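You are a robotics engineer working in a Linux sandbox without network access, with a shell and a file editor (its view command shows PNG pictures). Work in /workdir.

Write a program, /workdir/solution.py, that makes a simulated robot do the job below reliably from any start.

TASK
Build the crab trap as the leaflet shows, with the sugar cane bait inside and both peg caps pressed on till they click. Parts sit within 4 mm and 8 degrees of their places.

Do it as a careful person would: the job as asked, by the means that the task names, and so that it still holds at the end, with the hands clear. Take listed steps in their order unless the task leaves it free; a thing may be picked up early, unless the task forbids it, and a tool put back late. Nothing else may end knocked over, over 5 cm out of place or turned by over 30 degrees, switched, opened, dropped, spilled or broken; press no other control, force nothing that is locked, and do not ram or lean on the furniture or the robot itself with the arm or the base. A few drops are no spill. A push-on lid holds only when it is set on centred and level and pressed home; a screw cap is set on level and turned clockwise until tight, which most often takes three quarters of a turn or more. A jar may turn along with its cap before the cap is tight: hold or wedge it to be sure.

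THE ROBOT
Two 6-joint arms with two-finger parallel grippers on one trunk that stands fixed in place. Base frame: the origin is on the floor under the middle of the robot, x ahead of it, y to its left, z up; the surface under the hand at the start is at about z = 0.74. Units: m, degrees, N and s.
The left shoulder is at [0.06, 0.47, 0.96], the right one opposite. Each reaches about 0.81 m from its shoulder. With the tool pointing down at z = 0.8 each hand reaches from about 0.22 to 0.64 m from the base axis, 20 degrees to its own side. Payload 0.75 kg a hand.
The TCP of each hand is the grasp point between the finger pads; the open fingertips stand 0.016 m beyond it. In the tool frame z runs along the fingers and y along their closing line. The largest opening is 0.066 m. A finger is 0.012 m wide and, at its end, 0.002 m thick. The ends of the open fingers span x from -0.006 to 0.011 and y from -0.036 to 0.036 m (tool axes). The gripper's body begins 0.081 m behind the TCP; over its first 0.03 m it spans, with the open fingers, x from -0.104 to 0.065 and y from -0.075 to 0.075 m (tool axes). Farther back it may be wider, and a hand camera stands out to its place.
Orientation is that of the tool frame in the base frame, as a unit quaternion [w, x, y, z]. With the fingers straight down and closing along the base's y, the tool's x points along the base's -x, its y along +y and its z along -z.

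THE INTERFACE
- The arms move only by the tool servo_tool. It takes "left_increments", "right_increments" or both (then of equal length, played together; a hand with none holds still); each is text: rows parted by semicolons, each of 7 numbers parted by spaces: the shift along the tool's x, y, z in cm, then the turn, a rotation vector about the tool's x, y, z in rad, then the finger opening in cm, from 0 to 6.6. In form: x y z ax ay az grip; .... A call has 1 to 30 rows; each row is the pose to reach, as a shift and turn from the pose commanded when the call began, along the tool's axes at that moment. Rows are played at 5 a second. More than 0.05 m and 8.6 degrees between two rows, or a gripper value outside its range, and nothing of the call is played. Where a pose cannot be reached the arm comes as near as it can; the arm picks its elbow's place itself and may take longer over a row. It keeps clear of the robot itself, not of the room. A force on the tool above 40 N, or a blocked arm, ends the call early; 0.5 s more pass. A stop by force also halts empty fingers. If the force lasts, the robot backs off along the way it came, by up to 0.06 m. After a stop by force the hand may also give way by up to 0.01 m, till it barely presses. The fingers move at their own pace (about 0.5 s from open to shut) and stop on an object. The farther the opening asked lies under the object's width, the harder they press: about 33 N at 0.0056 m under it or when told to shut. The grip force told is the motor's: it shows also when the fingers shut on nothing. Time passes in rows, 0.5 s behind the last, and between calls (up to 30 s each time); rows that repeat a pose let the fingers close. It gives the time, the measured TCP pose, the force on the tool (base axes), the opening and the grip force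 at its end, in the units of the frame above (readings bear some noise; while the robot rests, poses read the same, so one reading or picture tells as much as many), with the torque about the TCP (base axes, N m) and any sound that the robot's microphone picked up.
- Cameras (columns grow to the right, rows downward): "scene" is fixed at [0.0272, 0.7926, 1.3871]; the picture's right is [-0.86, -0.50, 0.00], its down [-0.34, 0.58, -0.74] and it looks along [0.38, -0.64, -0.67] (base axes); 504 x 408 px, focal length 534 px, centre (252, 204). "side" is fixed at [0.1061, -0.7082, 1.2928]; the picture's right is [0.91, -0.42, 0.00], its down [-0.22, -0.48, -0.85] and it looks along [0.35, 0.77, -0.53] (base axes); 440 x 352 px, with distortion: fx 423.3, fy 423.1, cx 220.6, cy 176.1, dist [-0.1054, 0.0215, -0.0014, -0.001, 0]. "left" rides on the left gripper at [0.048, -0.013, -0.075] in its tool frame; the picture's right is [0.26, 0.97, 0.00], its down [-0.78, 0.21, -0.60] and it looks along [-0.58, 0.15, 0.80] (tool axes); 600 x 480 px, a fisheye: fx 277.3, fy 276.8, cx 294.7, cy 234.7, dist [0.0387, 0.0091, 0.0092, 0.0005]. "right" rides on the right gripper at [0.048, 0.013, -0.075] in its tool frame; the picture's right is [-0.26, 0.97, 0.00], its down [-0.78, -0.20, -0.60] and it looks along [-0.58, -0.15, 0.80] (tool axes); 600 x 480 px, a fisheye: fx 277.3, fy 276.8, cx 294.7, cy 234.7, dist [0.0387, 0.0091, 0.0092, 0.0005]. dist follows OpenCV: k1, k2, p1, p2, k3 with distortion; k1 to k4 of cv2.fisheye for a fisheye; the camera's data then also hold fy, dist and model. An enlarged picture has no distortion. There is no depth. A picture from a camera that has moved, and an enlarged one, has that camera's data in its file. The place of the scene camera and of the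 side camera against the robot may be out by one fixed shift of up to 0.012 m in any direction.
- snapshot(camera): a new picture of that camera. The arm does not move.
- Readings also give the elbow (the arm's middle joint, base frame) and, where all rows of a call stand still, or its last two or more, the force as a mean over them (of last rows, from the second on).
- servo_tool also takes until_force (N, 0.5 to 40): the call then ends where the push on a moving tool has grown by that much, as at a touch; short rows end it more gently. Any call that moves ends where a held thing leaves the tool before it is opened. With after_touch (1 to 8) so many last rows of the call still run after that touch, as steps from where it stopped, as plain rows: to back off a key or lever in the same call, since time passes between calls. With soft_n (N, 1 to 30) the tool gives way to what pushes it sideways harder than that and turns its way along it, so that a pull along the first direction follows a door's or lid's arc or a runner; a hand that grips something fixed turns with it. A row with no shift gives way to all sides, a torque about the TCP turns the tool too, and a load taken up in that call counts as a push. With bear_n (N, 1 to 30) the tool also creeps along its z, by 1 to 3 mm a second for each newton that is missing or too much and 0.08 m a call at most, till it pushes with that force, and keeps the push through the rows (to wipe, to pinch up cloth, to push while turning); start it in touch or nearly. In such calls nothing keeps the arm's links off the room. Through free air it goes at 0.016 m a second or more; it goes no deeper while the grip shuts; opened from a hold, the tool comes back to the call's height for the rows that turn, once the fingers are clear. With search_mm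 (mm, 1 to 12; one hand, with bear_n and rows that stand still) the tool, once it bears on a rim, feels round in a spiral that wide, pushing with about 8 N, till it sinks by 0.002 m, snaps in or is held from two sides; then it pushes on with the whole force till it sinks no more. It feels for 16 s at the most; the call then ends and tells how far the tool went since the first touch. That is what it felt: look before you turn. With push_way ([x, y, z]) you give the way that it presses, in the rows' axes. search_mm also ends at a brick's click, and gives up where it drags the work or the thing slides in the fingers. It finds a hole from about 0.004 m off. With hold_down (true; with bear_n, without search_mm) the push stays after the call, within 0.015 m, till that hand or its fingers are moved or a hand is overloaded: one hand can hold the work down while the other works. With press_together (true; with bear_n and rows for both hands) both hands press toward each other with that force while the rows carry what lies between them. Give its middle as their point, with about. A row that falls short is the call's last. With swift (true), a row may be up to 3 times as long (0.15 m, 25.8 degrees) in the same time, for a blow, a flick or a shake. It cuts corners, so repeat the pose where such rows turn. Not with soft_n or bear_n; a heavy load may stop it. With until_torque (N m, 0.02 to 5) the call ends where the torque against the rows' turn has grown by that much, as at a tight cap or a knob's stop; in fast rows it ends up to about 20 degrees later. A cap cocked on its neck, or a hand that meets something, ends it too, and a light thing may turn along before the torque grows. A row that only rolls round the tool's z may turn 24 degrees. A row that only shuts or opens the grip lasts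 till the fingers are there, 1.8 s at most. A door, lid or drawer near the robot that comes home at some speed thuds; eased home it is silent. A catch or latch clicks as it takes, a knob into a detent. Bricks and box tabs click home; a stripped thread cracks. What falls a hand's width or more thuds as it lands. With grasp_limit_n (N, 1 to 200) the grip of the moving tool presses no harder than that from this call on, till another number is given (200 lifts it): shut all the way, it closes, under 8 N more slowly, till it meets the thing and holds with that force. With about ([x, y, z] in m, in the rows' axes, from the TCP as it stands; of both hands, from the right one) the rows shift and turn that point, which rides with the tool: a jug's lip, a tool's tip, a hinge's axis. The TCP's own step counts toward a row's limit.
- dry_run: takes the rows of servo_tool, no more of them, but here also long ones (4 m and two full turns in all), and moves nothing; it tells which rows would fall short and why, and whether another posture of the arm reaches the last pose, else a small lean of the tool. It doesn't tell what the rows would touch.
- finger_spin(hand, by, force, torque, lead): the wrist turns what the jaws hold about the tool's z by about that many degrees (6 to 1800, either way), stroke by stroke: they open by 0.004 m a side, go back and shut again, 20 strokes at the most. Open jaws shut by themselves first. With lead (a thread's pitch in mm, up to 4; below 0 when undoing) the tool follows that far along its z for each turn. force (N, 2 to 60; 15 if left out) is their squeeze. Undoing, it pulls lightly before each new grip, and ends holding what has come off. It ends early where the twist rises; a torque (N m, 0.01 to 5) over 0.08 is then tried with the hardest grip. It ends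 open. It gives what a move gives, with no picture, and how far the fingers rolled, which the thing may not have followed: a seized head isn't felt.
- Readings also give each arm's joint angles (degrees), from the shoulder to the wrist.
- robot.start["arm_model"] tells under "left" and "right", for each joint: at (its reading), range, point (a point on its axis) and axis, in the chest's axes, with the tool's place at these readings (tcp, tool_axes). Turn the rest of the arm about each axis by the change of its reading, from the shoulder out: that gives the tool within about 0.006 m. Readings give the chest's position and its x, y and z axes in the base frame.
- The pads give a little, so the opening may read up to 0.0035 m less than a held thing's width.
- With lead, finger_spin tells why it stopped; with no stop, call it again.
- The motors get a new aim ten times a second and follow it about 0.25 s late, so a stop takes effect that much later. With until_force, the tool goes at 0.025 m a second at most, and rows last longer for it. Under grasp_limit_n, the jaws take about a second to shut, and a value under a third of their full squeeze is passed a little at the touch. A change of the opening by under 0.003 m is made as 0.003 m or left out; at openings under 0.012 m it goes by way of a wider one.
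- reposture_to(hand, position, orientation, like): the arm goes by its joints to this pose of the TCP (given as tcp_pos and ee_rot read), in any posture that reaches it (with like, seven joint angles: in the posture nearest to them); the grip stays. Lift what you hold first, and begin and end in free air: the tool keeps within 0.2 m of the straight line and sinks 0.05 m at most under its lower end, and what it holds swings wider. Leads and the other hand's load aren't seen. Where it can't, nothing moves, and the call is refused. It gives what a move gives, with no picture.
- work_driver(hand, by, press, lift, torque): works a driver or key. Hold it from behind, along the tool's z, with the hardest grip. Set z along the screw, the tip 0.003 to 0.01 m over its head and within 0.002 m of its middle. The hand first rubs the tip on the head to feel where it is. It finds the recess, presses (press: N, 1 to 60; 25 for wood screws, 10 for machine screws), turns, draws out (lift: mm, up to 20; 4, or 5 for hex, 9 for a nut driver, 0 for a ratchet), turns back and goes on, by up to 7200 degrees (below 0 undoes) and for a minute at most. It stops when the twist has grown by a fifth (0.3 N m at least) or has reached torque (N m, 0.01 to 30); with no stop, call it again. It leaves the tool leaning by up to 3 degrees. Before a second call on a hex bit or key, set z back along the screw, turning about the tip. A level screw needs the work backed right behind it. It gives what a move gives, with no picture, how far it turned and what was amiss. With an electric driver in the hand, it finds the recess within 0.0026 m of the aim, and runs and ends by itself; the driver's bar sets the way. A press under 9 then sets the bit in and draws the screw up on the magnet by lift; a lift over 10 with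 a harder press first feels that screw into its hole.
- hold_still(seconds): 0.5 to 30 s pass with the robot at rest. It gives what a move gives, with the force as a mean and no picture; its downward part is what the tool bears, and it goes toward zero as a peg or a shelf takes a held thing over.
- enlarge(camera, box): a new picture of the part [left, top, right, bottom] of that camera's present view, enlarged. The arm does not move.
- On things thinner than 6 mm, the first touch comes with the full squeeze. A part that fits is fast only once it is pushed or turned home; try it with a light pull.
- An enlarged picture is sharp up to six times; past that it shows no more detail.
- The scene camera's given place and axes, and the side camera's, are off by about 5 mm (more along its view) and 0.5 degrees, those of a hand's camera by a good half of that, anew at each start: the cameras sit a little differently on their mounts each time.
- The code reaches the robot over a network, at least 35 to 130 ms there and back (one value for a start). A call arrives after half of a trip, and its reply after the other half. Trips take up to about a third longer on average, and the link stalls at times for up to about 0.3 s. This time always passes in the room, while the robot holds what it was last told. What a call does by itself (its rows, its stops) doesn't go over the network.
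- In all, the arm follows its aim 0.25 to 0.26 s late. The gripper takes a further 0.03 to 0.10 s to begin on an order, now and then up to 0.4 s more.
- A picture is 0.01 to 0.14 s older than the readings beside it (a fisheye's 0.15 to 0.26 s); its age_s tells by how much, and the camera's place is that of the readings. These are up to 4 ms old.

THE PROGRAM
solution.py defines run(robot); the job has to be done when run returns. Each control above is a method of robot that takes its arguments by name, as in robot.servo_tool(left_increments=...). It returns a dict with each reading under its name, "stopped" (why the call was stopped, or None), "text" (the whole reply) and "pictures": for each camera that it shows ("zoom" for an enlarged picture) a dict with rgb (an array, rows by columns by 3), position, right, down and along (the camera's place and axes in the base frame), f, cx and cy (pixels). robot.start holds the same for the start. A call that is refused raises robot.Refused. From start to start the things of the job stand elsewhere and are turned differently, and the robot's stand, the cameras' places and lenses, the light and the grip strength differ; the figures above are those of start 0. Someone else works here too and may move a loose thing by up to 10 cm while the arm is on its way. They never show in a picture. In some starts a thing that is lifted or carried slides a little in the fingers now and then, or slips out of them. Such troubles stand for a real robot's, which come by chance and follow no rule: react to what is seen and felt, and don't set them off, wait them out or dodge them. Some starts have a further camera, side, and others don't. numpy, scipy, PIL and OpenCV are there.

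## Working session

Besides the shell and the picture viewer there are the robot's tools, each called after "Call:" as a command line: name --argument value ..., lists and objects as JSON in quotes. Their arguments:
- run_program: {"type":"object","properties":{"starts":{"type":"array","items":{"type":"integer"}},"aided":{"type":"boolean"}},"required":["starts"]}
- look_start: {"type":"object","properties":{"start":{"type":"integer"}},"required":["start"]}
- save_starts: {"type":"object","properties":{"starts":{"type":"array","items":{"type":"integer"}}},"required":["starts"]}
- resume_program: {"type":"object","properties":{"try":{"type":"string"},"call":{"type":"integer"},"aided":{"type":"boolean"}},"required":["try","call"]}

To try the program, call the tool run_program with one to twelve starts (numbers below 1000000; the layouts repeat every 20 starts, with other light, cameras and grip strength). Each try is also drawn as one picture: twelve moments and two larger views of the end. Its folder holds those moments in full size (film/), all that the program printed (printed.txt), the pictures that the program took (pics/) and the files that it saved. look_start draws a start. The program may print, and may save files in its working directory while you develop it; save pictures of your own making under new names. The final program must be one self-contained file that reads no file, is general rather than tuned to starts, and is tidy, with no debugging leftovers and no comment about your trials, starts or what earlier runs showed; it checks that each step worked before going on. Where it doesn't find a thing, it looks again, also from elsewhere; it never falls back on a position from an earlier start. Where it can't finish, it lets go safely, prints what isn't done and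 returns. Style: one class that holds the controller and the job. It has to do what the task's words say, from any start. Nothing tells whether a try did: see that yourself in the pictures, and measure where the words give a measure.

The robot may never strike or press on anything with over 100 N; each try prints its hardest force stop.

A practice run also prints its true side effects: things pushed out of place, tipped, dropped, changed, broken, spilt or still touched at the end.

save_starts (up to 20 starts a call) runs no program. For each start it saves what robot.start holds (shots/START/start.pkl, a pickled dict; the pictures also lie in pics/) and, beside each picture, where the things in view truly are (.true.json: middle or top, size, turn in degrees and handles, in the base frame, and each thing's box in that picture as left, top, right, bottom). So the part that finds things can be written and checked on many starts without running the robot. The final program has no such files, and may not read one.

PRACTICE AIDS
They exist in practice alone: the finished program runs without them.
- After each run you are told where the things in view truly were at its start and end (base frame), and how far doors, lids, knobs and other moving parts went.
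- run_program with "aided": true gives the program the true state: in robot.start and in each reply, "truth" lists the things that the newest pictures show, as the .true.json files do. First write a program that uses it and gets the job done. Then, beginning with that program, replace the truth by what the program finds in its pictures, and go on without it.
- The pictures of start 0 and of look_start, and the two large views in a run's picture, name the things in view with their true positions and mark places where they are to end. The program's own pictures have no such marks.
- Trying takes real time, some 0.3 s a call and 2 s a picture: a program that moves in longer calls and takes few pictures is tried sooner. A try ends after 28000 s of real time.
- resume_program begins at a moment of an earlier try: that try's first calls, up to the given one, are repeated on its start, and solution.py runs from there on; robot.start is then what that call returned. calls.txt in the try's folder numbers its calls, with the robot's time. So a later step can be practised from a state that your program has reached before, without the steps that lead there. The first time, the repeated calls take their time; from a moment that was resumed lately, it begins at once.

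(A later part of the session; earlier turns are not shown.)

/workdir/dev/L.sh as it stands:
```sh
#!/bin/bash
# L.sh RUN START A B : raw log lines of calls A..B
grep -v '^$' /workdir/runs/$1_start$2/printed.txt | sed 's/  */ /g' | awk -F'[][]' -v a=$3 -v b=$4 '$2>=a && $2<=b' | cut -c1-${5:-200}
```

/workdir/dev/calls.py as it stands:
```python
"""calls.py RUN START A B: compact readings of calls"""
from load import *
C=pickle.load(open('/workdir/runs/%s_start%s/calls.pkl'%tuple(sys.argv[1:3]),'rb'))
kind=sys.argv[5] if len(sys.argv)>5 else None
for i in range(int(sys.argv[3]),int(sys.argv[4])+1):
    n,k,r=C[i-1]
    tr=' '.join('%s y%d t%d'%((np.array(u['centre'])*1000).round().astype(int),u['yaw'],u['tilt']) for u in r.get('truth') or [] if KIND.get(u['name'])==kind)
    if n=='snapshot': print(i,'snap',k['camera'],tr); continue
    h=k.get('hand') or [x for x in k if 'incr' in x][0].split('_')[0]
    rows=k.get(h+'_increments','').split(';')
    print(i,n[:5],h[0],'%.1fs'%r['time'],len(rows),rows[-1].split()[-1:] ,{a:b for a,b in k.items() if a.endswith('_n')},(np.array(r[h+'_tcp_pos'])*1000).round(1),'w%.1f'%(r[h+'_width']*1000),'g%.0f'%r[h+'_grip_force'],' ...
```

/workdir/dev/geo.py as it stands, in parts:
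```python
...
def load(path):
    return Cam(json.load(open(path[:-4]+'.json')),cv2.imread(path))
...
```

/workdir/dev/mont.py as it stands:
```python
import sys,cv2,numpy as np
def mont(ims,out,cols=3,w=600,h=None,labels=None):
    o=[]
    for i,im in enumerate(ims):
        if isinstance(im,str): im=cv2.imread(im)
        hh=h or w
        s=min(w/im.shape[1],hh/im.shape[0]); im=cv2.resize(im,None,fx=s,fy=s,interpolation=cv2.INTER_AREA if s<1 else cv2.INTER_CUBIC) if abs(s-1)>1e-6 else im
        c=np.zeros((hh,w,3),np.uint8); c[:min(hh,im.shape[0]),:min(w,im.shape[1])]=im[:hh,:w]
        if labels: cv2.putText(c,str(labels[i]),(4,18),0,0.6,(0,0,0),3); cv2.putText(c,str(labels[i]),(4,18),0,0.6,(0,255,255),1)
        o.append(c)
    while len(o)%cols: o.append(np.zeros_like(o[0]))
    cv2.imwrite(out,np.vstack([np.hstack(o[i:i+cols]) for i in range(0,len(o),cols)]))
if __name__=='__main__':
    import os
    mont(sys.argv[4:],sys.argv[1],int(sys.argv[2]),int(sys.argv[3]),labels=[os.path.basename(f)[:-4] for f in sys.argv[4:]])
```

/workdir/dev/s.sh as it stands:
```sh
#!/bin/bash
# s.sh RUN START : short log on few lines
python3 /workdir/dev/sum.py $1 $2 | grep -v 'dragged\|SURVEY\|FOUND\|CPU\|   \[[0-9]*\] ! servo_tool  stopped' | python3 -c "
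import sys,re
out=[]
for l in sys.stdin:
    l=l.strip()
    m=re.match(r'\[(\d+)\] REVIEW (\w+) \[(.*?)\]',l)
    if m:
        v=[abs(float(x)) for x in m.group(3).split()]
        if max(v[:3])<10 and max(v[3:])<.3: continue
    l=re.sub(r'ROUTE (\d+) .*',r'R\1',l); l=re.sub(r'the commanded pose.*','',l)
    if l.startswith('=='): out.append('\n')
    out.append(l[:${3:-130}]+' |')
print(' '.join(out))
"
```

Call:
run_program --starts '[210,150,155,227,229,232,234,236,237,238,239,240]' --aided true

```text
start 210: the program ran to its end; ended at 632 s after 477 calls; force stops 0; side effects: none; picture: runs/040_start210/film.png
truly, at the start (base frame, m): trap frame middle [0.365, -0.082, 0.806], turned -6.0 degrees; sugar cane bait middle [0.459, 0.046, 0.76], turned 165.0 degrees; side board middle [0.338, -0.335, 0.785], turned -90.0 degrees; side board middle [0.4, -0.335, 0.785], turned -90.0 degrees; wire grille middle [0.462, -0.277, 0.785], turned 0.0 degrees; trap roof middle [0.441, 0.196, 0.753], turned -90.0 degrees; drop door middle [0.462, -0.393, 0.818], turned 0.0 degrees; lever rest middle [0.25, 0.085, 0.771], turned 4.0 degrees; trap lever middle [0.337, 0.221, 0.764], turned -90.0 degrees; trigger stick middle [0.28, 0.177, 0.807], turned -90.0 degrees; peg cap middle [0.345, 0.023, 0.75], turned -111.0 degrees; peg cap middle [0.213, 0.298, 0.75], turned -28.0 degrees; crab trap leaflet middle [0.619, 0.157, 0.873], turned -90.0 degrees; hummingbird feeder leaflet middle [0.621, -0.267, 0.873], turned 90.0 degrees; mainsail middle [0.516, -0.727, 0.851], turned 90.0 degrees
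truly, at the end (base frame, m): trap frame middle [0.325, -0.075, 0.806], turned -36.0 degrees; sugar cane bait middle [0.275, -0.038, 0.776], turned 108.0 degrees; side board middle [0.353, -0.037, 0.793], turned -36.0 degrees; side board middle [0.298, -0.113, 0.793], turned 144.0 degrees; wire grille middle [0.235, -0.009, 0.793], turned -36.0 degrees; trap roof middle [0.314, -0.066, 0.844], turned -36.0 degrees; drop door middle [0.416, -0.14, 0.826], turned -36.0 degrees; lever rest middle [0.325, -0.074, 0.868], turned -36.0 degrees; trap lever middle [0.35, -0.093, 0.888], turned -36.0 degrees; trigger stick middle [0.277, -0.038, 0.855], turned -34.0 degrees; peg cap middle [0.262, 0.029, 0.851], turned -56.0 degrees; peg cap middle [0.207, -0.046, 0.851], turned 23.0 degrees; brass thumb nut middle [0.297, 0.45, 0.757], turned -90.0 degrees; brass thumb nut middle [0.35, 0.45, 0.757], turned -90.0 degrees; cover batten middle [0.372, 0.522, 0.763], turned 0.0 degrees; brass thumb nut middle [0.403, 0.45, 0.757], turned -90.0 degrees

start 150: the program ran to its end; ended at 656 s after 507 calls; force stops 0; side effects: none; picture: runs/040_start150/film.png
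truly, at the start (base frame, m): trap frame middle [0.365, -0.082, 0.806], turned -6.0 degrees; sugar cane bait middle [0.459, 0.046, 0.76], turned 165.0 degrees; side board middle [0.338, -0.335, 0.785], turned -90.0 degrees; side board middle [0.4, -0.335, 0.785], turned -90.0 degrees; wire grille middle [0.462, -0.277, 0.785], turned 0.0 degrees; trap roof middle [0.441, 0.196, 0.753], turned -90.0 degrees; drop door middle [0.462, -0.393, 0.818], turned 0.0 degrees; lever rest middle [0.25, 0.085, 0.771], turned 4.0 degrees; trap lever middle [0.337, 0.221, 0.764], turned -90.0 degrees; trigger stick middle [0.28, 0.177, 0.807], turned -90.0 degrees; peg cap middle [0.345, 0.023, 0.75], turned -111.0 degrees; peg cap middle [0.213, 0.298, 0.75], turned -28.0 degrees; crab trap leaflet middle [0.619, 0.157, 0.873], turned -90.0 degrees; hummingbird feeder leaflet middle [0.621, -0.267, 0.873], turned 90.0 degrees
truly, at the end (base frame, m): trap frame middle [0.323, -0.073, 0.806], turned -36.0 degrees; sugar cane bait middle [0.273, -0.036, 0.776], turned 90.0 degrees; side board middle [0.351, -0.035, 0.793], turned -36.0 degrees; side board middle [0.295, -0.111, 0.793], turned 144.0 degrees; wire grille middle [0.233, -0.007, 0.793], turned -36.0 degrees; trap roof middle [0.312, -0.064, 0.844], turned -36.0 degrees; drop door middle [0.413, -0.14, 0.826], turned -36.0 degrees; lever rest middle [0.322, -0.073, 0.868], turned -36.0 degrees; trap lever middle [0.348, -0.092, 0.888], turned -37.0 degrees; trigger stick middle [0.274, -0.037, 0.856], turned -38.0 degrees; peg cap middle [0.261, 0.031, 0.851], turned -51.0 degrees; peg cap middle [0.205, -0.044, 0.851], turned -18.0 degrees; brass thumb nut middle [0.297, 0.45, 0.757], turned -90.0 degrees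; brass thumb nut middle [0.35, 0.45, 0.757], turned -90.0 degrees; cover batten middle [0.372, 0.522, 0.763], turned 0.0 degrees; brass thumb nut middle [0.403, 0.45, 0.757], turned -90.0 degrees

start 155: the program ran to its end; ended at 457 s after 305 calls; force stops 0; side effects: none; picture: runs/040_start155/film.png
truly, at the start (base frame, m): trap frame middle [0.511, 0.091, 0.806], turned 163.0 degrees; sugar cane bait middle [0.521, 0.246, 0.76], turned 48.0 degrees; side board middle [0.488, -0.135, 0.785], turned -90.0 degrees; side board middle [0.55, -0.135, 0.785], turned -90.0 degrees; wire grille middle [0.612, -0.077, 0.785], turned 0.0 degrees; trap roof middle [0.587, 0.409, 0.753], turned -89.0 degrees; drop door middle [0.612, -0.193, 0.818], turned 0.0 degrees; lever rest middle [0.38, 0.543, 0.771], turned -70.0 degrees; trap lever middle [0.486, 0.419, 0.764], turned -90.0 degrees; trigger stick middle [0.43, 0.377, 0.807], turned -90.0 degrees; peg cap middle [0.625, 0.555, 0.75], turned 21.0 degrees; peg cap middle [0.377, 0.49, 0.75], turned -29.0 degrees
truly, at the end (base frame, m): trap frame middle [0.394, -0.09, 0.806], turned -85.0 degrees; sugar cane bait middle [0.388, -0.028, 0.776], turned 124.0 degrees; side board middle [0.346, -0.094, 0.793], turned -86.0 degrees; side board middle [0.44, -0.086, 0.793], turned -86.0 degrees; wire grille middle [0.643, -0.088, 0.761], turned 0.0 degrees; trap roof middle [0.587, 0.409, 0.753], turned -89.0 degrees; drop door middle [0.612, -0.193, 0.818], turned 0.0 degrees; lever rest middle [0.38, 0.543, 0.771], turned -70.0 degrees; trap lever middle [0.486, 0.419, 0.764], turned -90.0 degrees; trigger stick middle [0.43, 0.377, 0.807], turned -90.0 degrees; peg cap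 middle [0.625, 0.555, 0.75], turned 21.0 degrees; peg cap middle [0.377, 0.49, 0.75], turned -29.0 degrees; brass thumb nut middle [0.447, 0.65, 0.757], turned -90.0 degrees; mainsail middle [0.666, -0.527, 0.851], turned 90.0 degrees; brass thumb nut middle [0.5, 0.65, 0.757], turned -90.0 degrees

start 227: the program ran to its end; ended at 708 s after 520 calls; force stops 0; side effects: none; picture: runs/040_start227/film.png
truly, at the start (base frame, m): trap frame middle [0.423, -0.009, 0.806], turned -80.0 degrees; sugar cane bait middle [0.3, 0.006, 0.76], turned -57.0 degrees; side board middle [0.388, -0.285, 0.785], turned -90.0 degrees; side board middle [0.45, -0.285, 0.785], turned -90.0 degrees; wire grille middle [0.512, -0.227, 0.785], turned 0.0 degrees; trap roof middle [0.493, 0.315, 0.753], turned -91.0 degrees; drop door middle [0.512, -0.343, 0.818], turned 0.0 degrees; lever rest middle [0.271, 0.123, 0.771], turned -154.0 degrees; trap lever middle [0.386, 0.269, 0.764], turned -90.0 degrees; trigger stick middle [0.33, 0.227, 0.807], turned -90.0 degrees; peg cap middle [0.27, 0.229, 0.75], turned 74.0 degrees; peg cap middle [0.278, 0.271, 0.75], turned 163.0 degrees; crab trap leaflet middle [0.669, 0.207, 0.873], turned -90.0 degrees
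truly, at the end (base frame, m): trap frame middle [0.339, -0.02, 0.806], turned -64.0 degrees; sugar cane bait middle [0.312, 0.036, 0.776], turned -31.0 degrees; side board middle [0.297, -0.041, 0.793], turned -64.0 degrees; side board middle [0.382, 0.001, 0.793], turned 116.0 degrees; wire grille middle [0.29, 0.08, 0.793], turned 116.0 degrees; trap roof middle [0.334, -0.008, 0.844], turned -64.0 degrees; drop door middle [0.389, -0.121, 0.826], turned -64.0 degrees; lever rest middle [0.339, -0.02, 0.868], turned 116.0 degrees; trap lever middle [0.353, -0.048, 0.888], turned -64.0 degrees; trigger stick middle [0.313, 0.037, 0.855], turned -151.0 degrees; peg cap middle [0.332, 0.101, 0.851], turned 152.0 degrees; peg cap middle [0.248, 0.06, 0.851], turned 92.0 degrees; brass thumb nut middle [0.347, 0.5, 0.757], turned -90.0 degrees; brass thumb nut middle [0.4, 0.5, 0.757], turned -90.0 degrees; cover batten middle [0.422, 0.572, 0.763], turned 0.0 degrees; brass thumb nut middle [0.453, 0.5, 0.757], turned -90.0 degrees

start 229: the program ran to its end; ended at 690 s after 544 calls; force stops 0; side effects: none; picture: runs/040_start229/film.png
truly, at the start (base frame, m): trap frame middle [0.43, 0.098, 0.806], turned 177.0 degrees; sugar cane bait middle [0.27, 0.137, 0.76], turned -51.0 degrees; side board middle [0.388, -0.235, 0.785], turned -90.0 degrees; side board middle [0.45, -0.235, 0.785], turned -90.0 degrees; wire grille middle [0.512, -0.177, 0.785], turned 0.0 degrees; trap roof middle [0.49, 0.323, 0.753], turned -90.0 degrees; drop door middle [0.512, -0.293, 0.818], turned 0.0 degrees; lever rest middle [0.259, 0.257, 0.771], turned -80.0 degrees; trap lever middle [0.386, 0.319, 0.764], turned -90.0 degrees; trigger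 stick middle [0.33, 0.277, 0.807], turned -90.0 degrees; peg cap middle [0.273, 0.418, 0.75], turned 158.0 degrees; peg cap middle [0.266, -0.002, 0.75], turned -33.0 degrees; hummingbird feeder leaflet middle [0.671, -0.167, 0.873], turned 90.0 degrees; crab trap leaflet middle [0.669, 0.257, 0.873], turned -90.0 degrees
truly, at the end (base frame, m): trap frame middle [0.362, -0.009, 0.806], turned 180.0 degrees; sugar cane bait middle [0.424, -0.009, 0.776], turned -78.0 degrees; side board middle [0.361, -0.056, 0.793], turned 180.0 degrees; side board middle [0.362, 0.038, 0.793], turned 0.0 degrees; wire grille middle [0.474, -0.009, 0.793], turned 180.0 degrees; trap roof middle [0.375, -0.008, 0.844], turned 180.0 degrees; drop door middle [0.249, -0.009, 0.826], turned 0.0 degrees; lever rest middle [0.362, -0.008, 0.868], turned 0.0 degrees; trap lever middle [0.331, -0.009, 0.888], turned -180.0 degrees; trigger stick middle [0.423, -0.008, 0.856], turned -40.0 degrees; peg cap middle [0.474, 0.038, 0.851], turned 54.0 degrees; peg cap middle [0.474, -0.056, 0.851], turned -70.0 degrees; brass thumb nut middle [0.347, 0.55, 0.757], turned -90.0 degrees; brass thumb nut middle [0.4, 0.55, 0.757], turned -90.0 degrees; mainsail middle [0.566, -0.627, 0.851], turned 90.0 degrees; brass thumb nut middle [0.453, 0.55, 0.757], turned -90.0 degrees

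start 232: the program ran to its end; ended at 730 s after 568 calls; force stops 0; side effects: none; picture: runs/040_start232/film.png
truly, at the start (base frame, m): trap frame middle [0.334, 0.083, 0.806], turned 0.0 degrees; sugar cane bait middle [0.323, -0.034, 0.76], turned -26.0 degrees; side board middle [0.338, -0.235, 0.785], turned -90.0 degrees; side board middle [0.4, -0.235, 0.785], turned -90.0 degrees; wire grille middle [0.462, -0.177, 0.785], turned 0.0 degrees; trap roof middle [0.44, 0.323, 0.753], turned -90.0 degrees; drop door middle [0.462, -0.293, 0.818], turned 0.0 degrees; lever rest middle [0.313, 0.409, 0.779], turned 151.0 degrees; trap lever middle [0.312, 0.479, 0.746], turned -180.0 degrees; trigger stick middle [0.28, 0.277, 0.807], turned -90.0 degrees; peg cap middle [0.227, 0.183, 0.75], turned -165.0 degrees; peg cap middle [0.317, 0.319, 0.758], turned -124.0 degrees; hummingbird feeder leaflet middle [0.621, -0.167, 0.873], turned 90.0 degrees
truly, at the end (base frame, m): trap frame middle [0.326, 0.007, 0.806], turned -4.0 degrees; sugar cane bait middle [0.265, 0.013, 0.776], turned 14.0 degrees; side board middle [0.323, -0.04, 0.793], turned -4.0 degrees; side board middle [0.33, 0.054, 0.793], turned -5.0 degrees; wire grille middle [0.215, 0.016, 0.793], turned -5.0 degrees; trap roof middle [0.312, 0.008, 0.844], turned -4.0 degrees; drop door middle [0.438, -0.002, 0.826], turned -4.0 degrees; lever rest middle [0.326, 0.007, 0.868], turned 175.0 degrees; trap lever middle [0.357, 0.005, 0.888], turned -4.0 degrees; trigger stick middle [0.264, 0.01, 0.855], turned -89.0 degrees; peg cap middle [0.218, 0.063, 0.851], turned -77.0 degrees; peg cap middle [0.211, -0.031, 0.851], turned -164.0 degrees; brass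 thumb nut middle [0.297, 0.55, 0.757], turned -90.0 degrees; brass thumb nut middle [0.35, 0.55, 0.757], turned -90.0 degrees; mainsail middle [0.516, -0.627, 0.851], turned 90.0 degrees; brass thumb nut middle [0.403, 0.55, 0.757], turned -90.0 degrees

start 234: the program ran to its end; ended at 747 s after 588 calls; force stops 0; side effects: none; picture: runs/040_start234/film.png
truly, at the start (base frame, m): trap frame middle [0.437, -0.006, 0.806], turned -89.0 degrees; sugar cane bait middle [0.319, 0.101, 0.76], turned 95.0 degrees; side board middle [0.388, -0.285, 0.785], turned -90.0 degrees; side board middle [0.45, -0.285, 0.785], turned -90.0 degrees; wire grille middle [0.512, -0.227, 0.785], turned 0.0 degrees; trap roof middle [0.49, 0.313, 0.753], turned -88.0 degrees; drop door middle [0.512, -0.343, 0.818], turned 0.0 degrees; lever rest middle [0.262, 0.128, 0.771], turned -24.0 degrees; trap lever middle [0.386, 0.269, 0.764], turned -90.0 degrees; trigger stick middle [0.33, 0.227, 0.807], turned -90.0 degrees; peg cap middle [0.314, 0.424, 0.75], turned 100.0 degrees; peg cap middle [0.334, -0.087, 0.75], turned 178.0 degrees; crab trap leaflet middle [0.669, 0.207, 0.873], turned -90.0 degrees; hummingbird feeder leaflet middle [0.671, -0.217, 0.873], turned 90.0 degrees
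truly, at the end (base frame, m): trap frame middle [0.355, -0.003, 0.806], turned -51.0 degrees; sugar cane bait middle [0.315, 0.045, 0.776], turned 51.0 degrees; side board middle [0.319, -0.034, 0.793], turned -50.0 degrees; side board middle [0.391, 0.027, 0.793], turned 129.0 degrees; wire grille middle [0.283, 0.084, 0.793], turned 129.0 degrees; trap roof middle [0.347, 0.007, 0.844], turned -51.0 degrees; drop door middle [0.427, -0.09, 0.826], turned -51.0 degrees; lever rest middle [0.355, -0.003, 0.868], turned -51.0 degrees; trap lever middle [0.374, -0.027, 0.888], turned -51.0 degrees; trigger stick middle [0.315, 0.047, 0.855], turned -136.0 degrees; peg cap middle [0.32, 0.113, 0.851], turned 60.0 degrees; peg cap middle [0.247, 0.053, 0.851], turned 122.0 degrees; brass thumb nut middle [0.347, 0.5, 0.757], turned -90.0 degrees; brass thumb nut middle [0.4, 0.5, 0.757], turned -90.0 degrees; cover batten middle [0.422, 0.572, 0.763], turned 0.0 degrees; brass thumb nut middle [0.453, 0.5, 0.757], turned -90.0 degrees

start 236: the program ran to its end; ended at 661 s after 499 calls; force stops 0; side effects: none; picture: runs/040_start236/film.png
truly, at the start (base frame, m): trap frame middle [0.474, -0.082, 0.806], turned 9.0 degrees; sugar cane bait middle [0.358, 0.031, 0.76], turned 81.0 degrees; side board middle [0.438, -0.285, 0.785], turned -90.0 degrees; side board middle [0.5, -0.285, 0.785], turned -90.0 degrees; wire grille middle [0.562, -0.227, 0.785], turned 0.0 degrees; trap roof middle [0.54, 0.273, 0.753], turned -90.0 degrees; drop door middle [0.562, -0.343, 0.818], turned 0.0 degrees; lever rest middle [0.305, 0.358, 0.771], turned 27.0 degrees; trap lever middle [0.428, 0.115, 0.746], turned -9.0 degrees; trigger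 stick middle [0.38, 0.227, 0.807], turned -90.0 degrees; peg cap middle [0.343, 0.287, 0.75], turned -21.0 degrees; peg cap middle [0.517, 0.059, 0.75], turned 73.0 degrees
truly, at the end (base frame, m): trap frame middle [0.398, -0.029, 0.806], turned -8.0 degrees; sugar cane bait middle [0.337, -0.021, 0.776], turned -52.0 degrees; side board middle [0.393, -0.075, 0.793], turned -8.0 degrees; side board middle [0.405, 0.018, 0.793], turned -8.0 degrees; wire grille middle [0.288, -0.014, 0.793], turned -8.0 degrees; trap roof middle [0.385, -0.027, 0.844], turned -8.0 degrees; drop door middle [0.51, -0.044, 0.826], turned -8.0 degrees; lever rest middle [0.399, -0.028, 0.868], turned -8.0 degrees; trap lever middle [0.429, -0.033, 0.888], turned -8.0 degrees; trigger stick middle [0.338, -0.021, 0.855], turned -103.0 degrees; peg cap middle [0.294, 0.033, 0.851], turned -62.0 degrees; peg cap middle [0.281, -0.06, 0.851], turned 81.0 degrees; brass thumb nut middle [0.397, 0.5, 0.757], turned -90.0 degrees; brass thumb nut middle [0.45, 0.5, 0.757], turned -90.0 degrees; cover batten middle [0.472, 0.572, 0.763], turned 0.0 degrees; brass thumb nut middle [0.503, 0.5, 0.757], turned -90.0 degrees

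start 237: the program ran to its end; ended at 682 s after 508 calls; force stops 0; side effects: none; picture: runs/040_start237/film.png
truly, at the start (base frame, m): trap frame middle [0.436, 0.081, 0.806], turned -93.0 degrees; sugar cane bait middle [0.287, 0.014, 0.76], turned 52.0 degrees; side board middle [0.388, -0.185, 0.785], turned -90.0 degrees; side board middle [0.45, -0.185, 0.785], turned -90.0 degrees; wire grille middle [0.512, -0.127, 0.785], turned 0.0 degrees; trap roof middle [0.49, 0.373, 0.753], turned -90.0 degrees; drop door middle [0.512, -0.243, 0.818], turned 0.0 degrees; lever rest middle [0.364, 0.267, 0.779], turned -88.0 degrees; trap lever middle [0.368, 0.533, 0.746], turned -10.0 degrees; trigger stick middle [0.33, 0.327, 0.807], turned -90.0 degrees; peg cap middle [0.36, 0.397, 0.758], turned -40.0 degrees; peg cap middle [0.335, 0.191, 0.75], turned -14.0 degrees
truly, at the end (base frame, m): trap frame middle [0.355, 0.011, 0.806], turned 0.0 degrees; sugar cane bait middle [0.293, 0.011, 0.776], turned 177.0 degrees; side board middle [0.355, -0.036, 0.793], turned 179.0 degrees; side board middle [0.355, 0.058, 0.793], turned -1.0 degrees; wire grille middle [0.243, 0.012, 0.793], turned 0.0 degrees; trap roof middle [0.342, 0.011, 0.844], turned 0.0 degrees; drop door middle [0.467, 0.01, 0.826], turned -1.0 degrees; lever rest middle [0.355, 0.011, 0.868], turned 0.0 degrees; trap lever middle [0.386, 0.011, 0.888], turned 0.0 degrees; trigger stick middle [0.293, 0.011, 0.855], turned -104.0 degrees; peg cap middle [0.243, -0.035, 0.851], turned -131.0 degrees; peg cap middle [0.243, 0.059, 0.851], turned -53.0 degrees; brass thumb nut middle [0.347, 0.6, 0.757], turned -90.0 degrees; mainsail middle [0.566,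 -0.577, 0.851], turned 90.0 degrees; brass thumb nut middle [0.4, 0.6, 0.757], turned -90.0 degrees; brass thumb nut middle [0.453, 0.6, 0.757], turned -90.0 degrees

start 238: the program ran to its end; ended at 722 s after 565 calls; force stops 0; side effects: none; picture: runs/040_start238/film.png
truly, at the start (base frame, m): trap frame middle [0.533, 0.093, 0.806], turned -97.0 degrees; sugar cane bait middle [0.401, 0.045, 0.76], turned 41.0 degrees; side board middle [0.438, -0.185, 0.785], turned -90.0 degrees; side board middle [0.5, -0.185, 0.785], turned -90.0 degrees; wire grille middle [0.562, -0.127, 0.785], turned 0.0 degrees; trap roof middle [0.54, 0.373, 0.753], turned -90.0 degrees; drop door middle [0.562, -0.243, 0.818], turned 0.0 degrees; lever rest middle [0.369, 0.42, 0.779], turned 168.0 degrees; trap lever middle [0.436, 0.369, 0.764], turned -90.0 degrees; trigger stick middle [0.38, 0.327, 0.807], turned -90.0 degrees; peg cap middle [0.421, 0.149, 0.75], turned 31.0 degrees; peg cap middle [0.324, 0.499, 0.75], turned -148.0 degrees; hummingbird feeder leaflet middle [0.721, -0.117, 0.873], turned 90.0 degrees
truly, at the end (base frame, m): trap frame middle [0.341, -0.072, 0.806], turned -92.0 degrees; sugar cane bait middle [0.344, -0.01, 0.776], turned -53.0 degrees; side board middle [0.294, -0.07, 0.793], turned -92.0 degrees; side board middle [0.388, -0.074, 0.793], turned 88.0 degrees; wire grille middle [0.346, 0.04, 0.793], turned -92.0 degrees; trap roof middle [0.342, -0.059, 0.844], turned -92.0 degrees; drop door middle [0.337, -0.184, 0.826], turned -92.0 degrees; lever rest middle [0.341, -0.072, 0.868], turned 88.0 degrees; trap lever middle [0.34, -0.103, 0.888], turned -92.0 degrees; trigger stick middle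 [0.344, -0.011, 0.855], turned 175.0 degrees; peg cap middle [0.393, 0.038, 0.851], turned 20.0 degrees; peg cap middle [0.299, 0.042, 0.851], turned 140.0 degrees; brass thumb nut middle [0.397, 0.6, 0.757], turned -90.0 degrees; brass thumb nut middle [0.45, 0.6, 0.757], turned -90.0 degrees; mainsail middle [0.616, -0.577, 0.851], turned 90.0 degrees; brass thumb nut middle [0.503, 0.6, 0.757], turned -90.0 degrees

start 239: the program ran to its end; ended at 1116 s after 803 calls; force stops 0; side effects: none; picture: runs/040_start239/film.png
truly, at the start (base frame, m): trap frame middle [0.418, 0.103, 0.806], turned 85.0 degrees; sugar cane bait middle [0.244, 0.126, 0.76], turned -4.0 degrees; side board middle [0.338, -0.185, 0.785], turned -90.0 degrees; side board middle [0.4, -0.185, 0.785], turned -90.0 degrees; wire grille middle [0.462, -0.127, 0.785], turned 0.0 degrees; trap roof middle [0.441, 0.365, 0.753], turned -91.0 degrees; drop door middle [0.462, -0.243, 0.818], turned 0.0 degrees; lever rest middle [0.306, 0.116, 0.771], turned -105.0 degrees; trap lever middle [0.337, 0.369, 0.764], turned -95.0 degrees; trigger stick middle [0.28, 0.327, 0.807], turned -90.0 degrees; peg cap middle [0.214, 0.23, 0.75], turned -21.0 degrees; peg cap middle [0.313, 0.533, 0.75], turned 65.0 degrees; crab trap leaflet middle [0.619, 0.307, 0.873], turned -90.0 degrees; hummingbird feeder leaflet middle [0.621, -0.117, 0.873], turned 90.0 degrees
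truly, at the end (base frame, m): trap frame middle [0.335, 0.018, 0.806], turned -7.0 degrees; side board middle [0.329, -0.029, 0.793], turned 173.0 degrees; side board middle [0.34, 0.065, 0.793], turned -7.0 degrees; wire grille middle [0.223, 0.031, 0.793], turned -7.0 degrees; trap roof middle [0.322, 0.019, 0.844], turned -7.0 degrees; drop door middle [0.446, 0.004, 0.826], turned -7.0 degrees; lever rest middle [0.335, 0.017, 0.868], turned -7.0 degrees; trap lever middle [0.366, 0.014, 0.888], turned -7.0 degrees; trigger stick middle [0.275, 0.027, 0.855], turned -98.0 degrees; peg cap middle [0.23, 0.078, 0.851], turned 73.0 degrees; peg cap middle [0.218, -0.015, 0.851], turned -73.0 degrees; mainsail middle [0.516, -0.577, 0.851], turned 90.0 degrees; brass thumb nut middle [0.297, 0.6, 0.757], turned -90.0 degrees; brass thumb nut middle [0.35, 0.6, 0.757], turned -90.0 degrees; brass thumb nut middle [0.403, 0.6, 0.757], turned -90.0 degrees; brass thumb nut middle [0.456, 0.6, 0.757], turned -90.0 degrees

start 240: the program ran to its end; ended at 629 s after 496 calls; force stops 0; side effects: none; picture: runs/040_start240/film.png
truly, at the start (base frame, m): trap frame middle [0.402, -0.008, 0.806], turned 19.0 degrees; sugar cane bait middle [0.347, 0.141, 0.76], turned -105.0 degrees; side board middle [0.388, -0.235, 0.785], turned -90.0 degrees; side board middle [0.45, -0.235, 0.785], turned -90.0 degrees; wire grille middle [0.512, -0.177, 0.785], turned 0.0 degrees; trap roof middle [0.49, 0.323, 0.753], turned -90.0 degrees; drop door middle [0.512, -0.293, 0.818], turned 0.0 degrees; lever rest middle [0.258, 0.49, 0.771], turned 63.0 degrees; trap lever middle [0.386, 0.319, 0.764], turned -90.0 degrees; trigger stick middle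 [0.33, 0.277, 0.807], turned -90.0 degrees; peg cap middle [0.489, 0.124, 0.75], turned 21.0 degrees; peg cap middle [0.307, 0.467, 0.75], turned -88.0 degrees; hummingbird feeder leaflet middle [0.671, -0.167, 0.873], turned 90.0 degrees; mainsail middle [0.566, -0.627, 0.851], turned 90.0 degrees
truly, at the end (base frame, m): trap frame middle [0.344, -0.019, 0.806], turned -6.0 degrees; sugar cane bait middle [0.282, -0.013, 0.776], turned -77.0 degrees; side board middle [0.339, -0.066, 0.793], turned -6.0 degrees; side board middle [0.349, 0.027, 0.793], turned -6.0 degrees; wire grille middle [0.232, -0.007, 0.793], turned -6.0 degrees; trap roof middle [0.33, -0.017, 0.844], turned -6.0 degrees; drop door middle [0.456, -0.031, 0.826], turned -6.0 degrees; lever rest middle [0.344, -0.018, 0.868], turned -6.0 degrees; trap lever middle [0.374, -0.022, 0.888], turned -6.0 degrees; trigger stick middle [0.283, -0.013, 0.855], turned -103.0 degrees; peg cap middle [0.237, 0.039, 0.851], turned -14.0 degrees; peg cap middle [0.227, -0.054, 0.851], turned -130.0 degrees; brass thumb nut middle [0.347, 0.55, 0.757], turned -90.0 degrees; brass thumb nut middle [0.4, 0.55, 0.757], turned -90.0 degrees; mainsail middle [0.566, -0.627, 0.851], turned 90.0 degrees; brass thumb nut middle [0.453, 0.55, 0.757], turned -90.0 degrees
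```

```bash
cd /workdir; cp /tmp/final_039.py solution.py; bash dev/s.sh 040 155 220 | tail -50; for s in 210 150 227 229 232 234 236 237 238 239 240; do echo == $s; grep -h "TROUBLE\|\] !" runs/040_start$s/printed.txt | grep -v "snap$\|snap \s*$" | cut -c1-160; done
```

```text
 == 040_start155 | [7] REVIEW frame [0 0.4 0 0 0 3.1] 0.90 | 15 bait l3 | [17] HOLE 550.61566 550.0913 | [19] HOLE 547.53326 547.35516 | r8 ok | [48] R18 | 77 board r1 r7 r8 ok | 125 board r9 r6 r7 ok | [178] R23 | [200] R18 | [227] R1 | 227 grille r18 | [235] TROUBLE the right arm was stopped: stopped in row 6 (right hand): the held thing left the tool;  | 240 grille r12 | [244] TROUBLE the grille is not where it was | 249 grille r15 | [253] TROUBLE the grille is not where it was | 258 grille r16 | [262] TROUBLE the grille is not where it was | 267 grille r18 | [271] TROUBLE the grille is not where it was | 276 grille r19 | [283] TROUBLE the fingers did not shut on the grille | 288 grille r8 | [290] TROUBLE the grille is not where it was | 295 grille r8 | [301] TROUBLE the fingers did not shut on the grille | Stopped, because the fingers did not shut on the grille. Not fitted: grille, roof, cap, cap, door, rest, lever, stick. |
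== 210
== 150
== 227
[221] TROUBLE the roof stands otherwise than it seemed
== 229
== 232
== 234
== 236
== 237
== 238
== 239
[469] TROUBLE the frame does not come within reach
[611] TROUBLE the frame does not come within reach
== 240
```

```bash
cd /workdir; bash dev/L.sh 040 155 225 305 260; python3 dev/calls.py 040 155 228 240 | cut -c1-260; ls runs/040_start155/look_02[2-9]*
```

```text
[227] LOOK l trap 624 0.76/0.6/1 frame 473 0.74/0.6/2 
[227] ROUTE 1 [392.8 -92.3] -85.95
[227] WAY grille right 18 grip [20 -2 72] [-0.26 0.27 -0.93]
[230] LOOK r trap 145 0.69/1.0/1 frame 81 0.57/1.0/1 
[232] LOOK r trap 33 0.79/1.0/1 
[234] took [0.9 0.2 -0.1 0.2 0 0.2]
[235] ! servo_tool stopped in row 6 (right hand): the held thing left the tool; the commanded pose is now the measured one
[235] TROUBLE the right arm was stopped: stopped in row 6 (right hand): the held thing left the tool; the commanded pose is now the measured one
[240] LOOK r grille 100 0.49/0.6/6!! (w 94 0.67/12) <grille 0.68/95 0.66/104> 
[240] WAY grille right 12 grip [-1 -2 73] [-0.26 0.27 -0.93]
[242] LOOK r trap 48 0.73/1.0/0 frame 28 0.65/1.0/0 grille 125 0.59/0.5/8 (w 93 0.62/32) 
[244] LOOK r grille 184 0.39/0.4/9!! (w 160 0.36/7) 
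[244] TROUBLE the grille is not where it was
[249] LOOK r grille 75 0.49/0.7/4!! (w 88 0.59/1) <grille 0.74/98 0.73/95> 
[249] WAY grille right 15 grip [-1 -2 73] [-0.26 0.27 -0.93]
[251] LOOK r trap 46 0.70/1.0/0 frame 27 0.60/1.0/0 grille 97 0.54/0.7/5 (w 93 0.56/24) 
[253] LOOK r grille 186 0.42/0.3/4!! (w 161 0.37/9) 
[253] TROUBLE the grille is not where it was
[258] LOOK r trap 70 0.67/1.0/4 frame 62 0.69/1.0/1 grille 90 0.60/0.6/4 (w 60 0.59/13) <grille 0.76/101 0.64/108> 
[258] WAY grille right 16 grip [4 -2 72] [-0.17 0.27 -0.95]
[260] LOOK r trap 101 0.69/1.0/1 frame 54 0.57/1.0/1 grille 86 0.50/0.7/6 (w 85 0.59/15) 
[262] LOOK r trap 13 0.78/1.0/0 grille 116 0.36/0.4/12!! (w 111 0.54/22) <grille 0.60/161> 
[262] TROUBLE the grille is not where it was
[267] LOOK r grille 83 0.58/0.7/2 (w 60 0.61/15) <grille 0.72/96 0.71/95> 
[267] WAY grille right 18 grip [-1 -2 73] [-0.26 0.27 -0.93]
[269] LOOK r trap 44 0.73/1.0/0 frame 28 0.68/1.0/0 grille 121 0.62/0.4/4 (w 90 0.69/25) 
[271] LOOK r grille 182 0.42/0.4/5!! (w 160 0.38/11) 
[271] TROUBLE the grille is not where it was
[276] LOOK r trap 74 0.69/0.8/0 frame 66 0.71/0.8/0 grille 91 0.61/0.5/3 (w 61 0.63/14) <grille 0.74/89 0.65/81> 
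[276] WAY grille right 19 grip [4 -2 72] [-0.17 0.27 -0.95]
[278] LOOK r trap 106 0.71/1.0/1 frame 55 0.66/1.0/1 grille 84 0.49/0.8/6!! (w 91 0.64/18) 
[280] LOOK r trap 23 0.70/1.0/1 grille 114 0.36/0.6/6!! (w 105 0.75/12) 
[283] TROUBLE the fingers did not shut on the grille
[288] LOOK r trap 131 0.74/1.0/3 frame 100 0.73/1.0/1 grille 58 0.58/0.8/8 (w 56 0.76/15) <grille 0.72/101 0.71/95> 
[288] WAY grille right 8 grip [2 -1 73] [0.17 0.14 -0.98]
[290] LOOK r trap 51 0.76/1.0/0 frame 31 0.75/1.0/0 grille 81 0.42/1.0/3!! (w 84 0.51/10) 
[290] TROUBLE the grille is not where it was
[295] LOOK r trap 157 0.74/0.9/2 frame 122 0.74/0.9/1 <grille 0.65/102 0.65/97> 
[295] WAY grille right 8 grip [-1 0 74] [-0.26 0 -0.97]
[297] LOOK r trap 41 0.75/1.0/0 frame 26 0.71/1.0/0 grille 90 0.41/0.9/6!! (w 74 0.71/8) 
[299] LOOK r grille 131 0.18/0.6/1!! (w 118 0.60/11) 
[301] TROUBLE the fingers did not shut on the grille
228 servo l 320.1s 21 ['3.60000'] {} [ 285.1  466.2 1078.3] w35.7 g0 F [ 6. -0.  3.]  
229 servo r 325.4s 23 ['2.70000'] {} [610.8 -97.1 878.3] w27.0 g0 F [-16. -11.  -0.]  
230 snap right [771 -67 873] y90 t0 [ 972 -177  750] y90 t0 [447 650 757] y-90 t0 [ 666 -527  851] y90 t2
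231 servo r 327.7s 7 ['2.70000'] {} [609.7 -98.6 822.1] w27.0 g0 F [-3. -3.  2.]  
232 snap right [771 -67 873] y90 t0 [ 972 -177  750] y90 t0 [447 650 757] y-90 t0 [ 666 -527  851] y90 t2
233 servo r 328.9s 1 ['2.70000'] {} [610.8 -98.4 822.2] w27.0 g0 F [6. 3. 2.]  
234 servo r 331.3s 4 ['0.00000'] {'grasp_limit_n': 8} [610.5 -98.3 822.2] w11.0 g8 F [3. 1. 5.]  
235 servo r 333.4s 7 ['0.00000'] {} [609.2 -96.3 859.5] w0.0 g26 F [5. 4. 2.]  stopped in row 6 (right hand): the held thing left the tool; the commanded pose is now the measured one
236 servo r 334.6s 3 ['1.20000'] {} [607.8 -96.9 858.8] w12.2 g0 F [-11.  -6.  -0.]  
237 servo r 336.8s 8 ['1.20000'] {} [610.1 -95.6 922.1] w12.2 g0 F [-16. -10.  -2.]  
238 repos r 337.7s 1 [] {} [610.2 -95.5 922.2] w12.2 g0 F [-15.  -9.  -2.]  
239 servo r 341.9s 18 ['6.60000'] {} [551.3 -94.9 979.5] w65.7 g0 F [17. 13.  5.]  
240 snap right [771 -67 873] y90 t0 [447 650 757] y-90 t0 [500 650 757] y-90 t0 [ 666 -527  851] y90 t2
runs/040_start155/look_0221.jpg
runs/040_start155/look_0223.jpg
runs/040_start155/look_0227.jpg
runs/040_start155/look_0230.jpg
runs/040_start155/look_0232.jpg
runs/040_start155/look_0240.jpg
runs/040_start155/look_0242.jpg
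runs/040_start155/look_0244.jpg
runs/040_start155/look_0249.jpg
runs/040_start155/look_0251.jpg
runs/040_start155/look_0253.jpg
runs/040_start155/look_0258.jpg
runs/040_start155/look_0260.jpg
runs/040_start155/look_0262.jpg
runs/040_start155/look_0267.jpg
runs/040_start155/look_0269.jpg
runs/040_start155/look_0271.jpg
runs/040_start155/look_0276.jpg
runs/040_start155/look_0278.jpg
runs/040_start155/look_0280.jpg
runs/040_start155/look_0288.jpg
runs/040_start155/look_0290.jpg
runs/040_start155/look_0295.jpg
runs/040_start155/look_0297.jpg
runs/040_start155/look_0299.jpg
```

```bash
cd /workdir; bash dev/s.sh 040 239 220 | fold -w 4000; bash dev/L.sh 040 239 395 480 200 | grep -v "LOOK\|rub" | head -70
```

```text
 == 040_start239 | 15 bait l1 | [17] HOLE 542.7024 541.5665 | [19] HOLE 565.2611 559.5105 | took [0.5 -0.1 0.1 0.3 0.1 -3.5] r7 slid[0 -0.5 -3.4] ok | [47] R12 | [47] ASIDE rest left [268.1 165] 1.52 | 84 board r2 r6 r6 ok | 134 board r2 r6 r9 ok | 188 grille r1 r7 r7 ok | 238 roof l2 r7 ok | 271 cap l3 | [274] HOLE 232.53053 237.05026 | [276] HOLE 162.9027 178.3935 | r7 p6 snap p12 ok | 304 cap l4 | [307] HOLE 138.30978 145.71927 | [309] HOLE 112.84007 154.9292 | took [0.3 0 -1 -2 -0.1 -7.8] r5 p6 snap p12 ok | [335] R2 | [348] R2 | [359] R2 | [370] R2 | [381] R2 | [392] R2 | [403] R2 | [414] R2 | [425] R2 | [436] R2 | [447] R2 | [458] R2 | [469] TROUBLE the frame does not come within reach | [471] R2 | [482] R2 | [493] R2 | [504] R2 | [515] R2 | [526] R2 | [538] R2 | [549] R5 | [564] R3 | [577] R3 | [589] R3 | [600] R3 | [611] TROUBLE the frame does not come within reach | [613] R3 | [624] R1 | 624 door r7 r6 ok | 660 rest l1 r7 ok | 698 lever l2 r7 r4 ok | 738 stick l2 | [741] HOLE 609.3071 607.38153 | [743] HOLE 600.3896 598.4276 | took [0.2 -0.1 -0.5 0 0.2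 -2.6] r7 r6 ok | [802] FINAL | The crab trap is built. |
[399] dragged [336 13] 5 astray 17 twist -1.1 [-0.6 0.5] F [-6 -14 -1]
[403] ROUTE 2 [323.5 25.1] 4.47
[410] dragged [336 13] 4 astray 17 twist -1.0 [-0.4 -0.1] F [-7 -15 0]
[414] ROUTE 2 [323.6 25.3] 4.51
[421] dragged [336 13] 4 astray 17 twist -1.0 [-0.1 -0.2] F [-10 -18 -1]
[425] ROUTE 2 [323.5 25.1] 4.51
[432] dragged [336 13] 4 astray 17 twist -0.9 [-0.1 0.5] F [-7 -16 0]
[436] ROUTE 2 [323.5 25.3] 4.50
[443] dragged [335 13] 4 astray 17 twist -1.1 [-0.3 0.1] F [-10 -17 0]
[447] ROUTE 2 [323.5 25.3] 4.54
[454] dragged [336 14] 4 astray 17 twist -1.1 [-0.6 0.3] F [-10 -19 -1]
[458] ROUTE 2 [323.8 25.4] 4.62
[465] dragged [336 14] 5 astray 17 twist -1.0 [-0.8 0.2] F [-10 -18 -2]
[469] TROUBLE the frame does not come within reach
[471] ROUTE 2 [324.1 25.3] 4.58
[478] dragged [336 13] 5 astray 17 twist -1.0 [-0.1 0.2] F [1 -6 3]
```

```bash
cd /workdir/runs/040_start155; python3 ../../dev/mont.py /tmp/m.jpg 2 800 look_0230.jpg look_0232.jpg look_0240.jpg look_0244.jpg; python3 - <<'E'
import pickle
L=pickle.load(open('looks.pkl','rb'))
for d in L:
    if d['n'] in(230,232,240,244,299):
        for u in d['truth'] or []:
            if 'grille' in u['name']: print(d['n'],{k:v for k,v in u.items() if k!='boxes'})
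E
```

```text
230 {'name': 'wire grille', 'centre': [0.612, -0.077, 0.785], 'size': [0.008, 0.083, 0.075], 'yaw': 0.0, 'tilt': 0, 'foot_top_z': [0.748, 0.823]}
232 {'name': 'wire grille', 'centre': [0.612, -0.077, 0.785], 'size': [0.008, 0.083, 0.075], 'yaw': 0.0, 'tilt': 0, 'foot_top_z': [0.748, 0.823]}
240 {'name': 'wire grille', 'centre': [0.643, -0.088, 0.761], 'size': [0.008, 0.083, 0.075], 'yaw': 0.0, 'tilt': 60, 'foot_top_z': [0.739, 0.784]}
244 {'name': 'wire grille', 'centre': [0.643, -0.088, 0.761], 'size': [0.008, 0.083, 0.075], 'yaw': 0.0, 'tilt': 60, 'foot_top_z': [0.739, 0.784]}
299 {'name': 'wire grille', 'centre': [0.643, -0.088, 0.761], 'size': [0.008, 0.083, 0.075], 'yaw': 0.0, 'tilt': 60, 'foot_top_z': [0.739, 0.784]}
```

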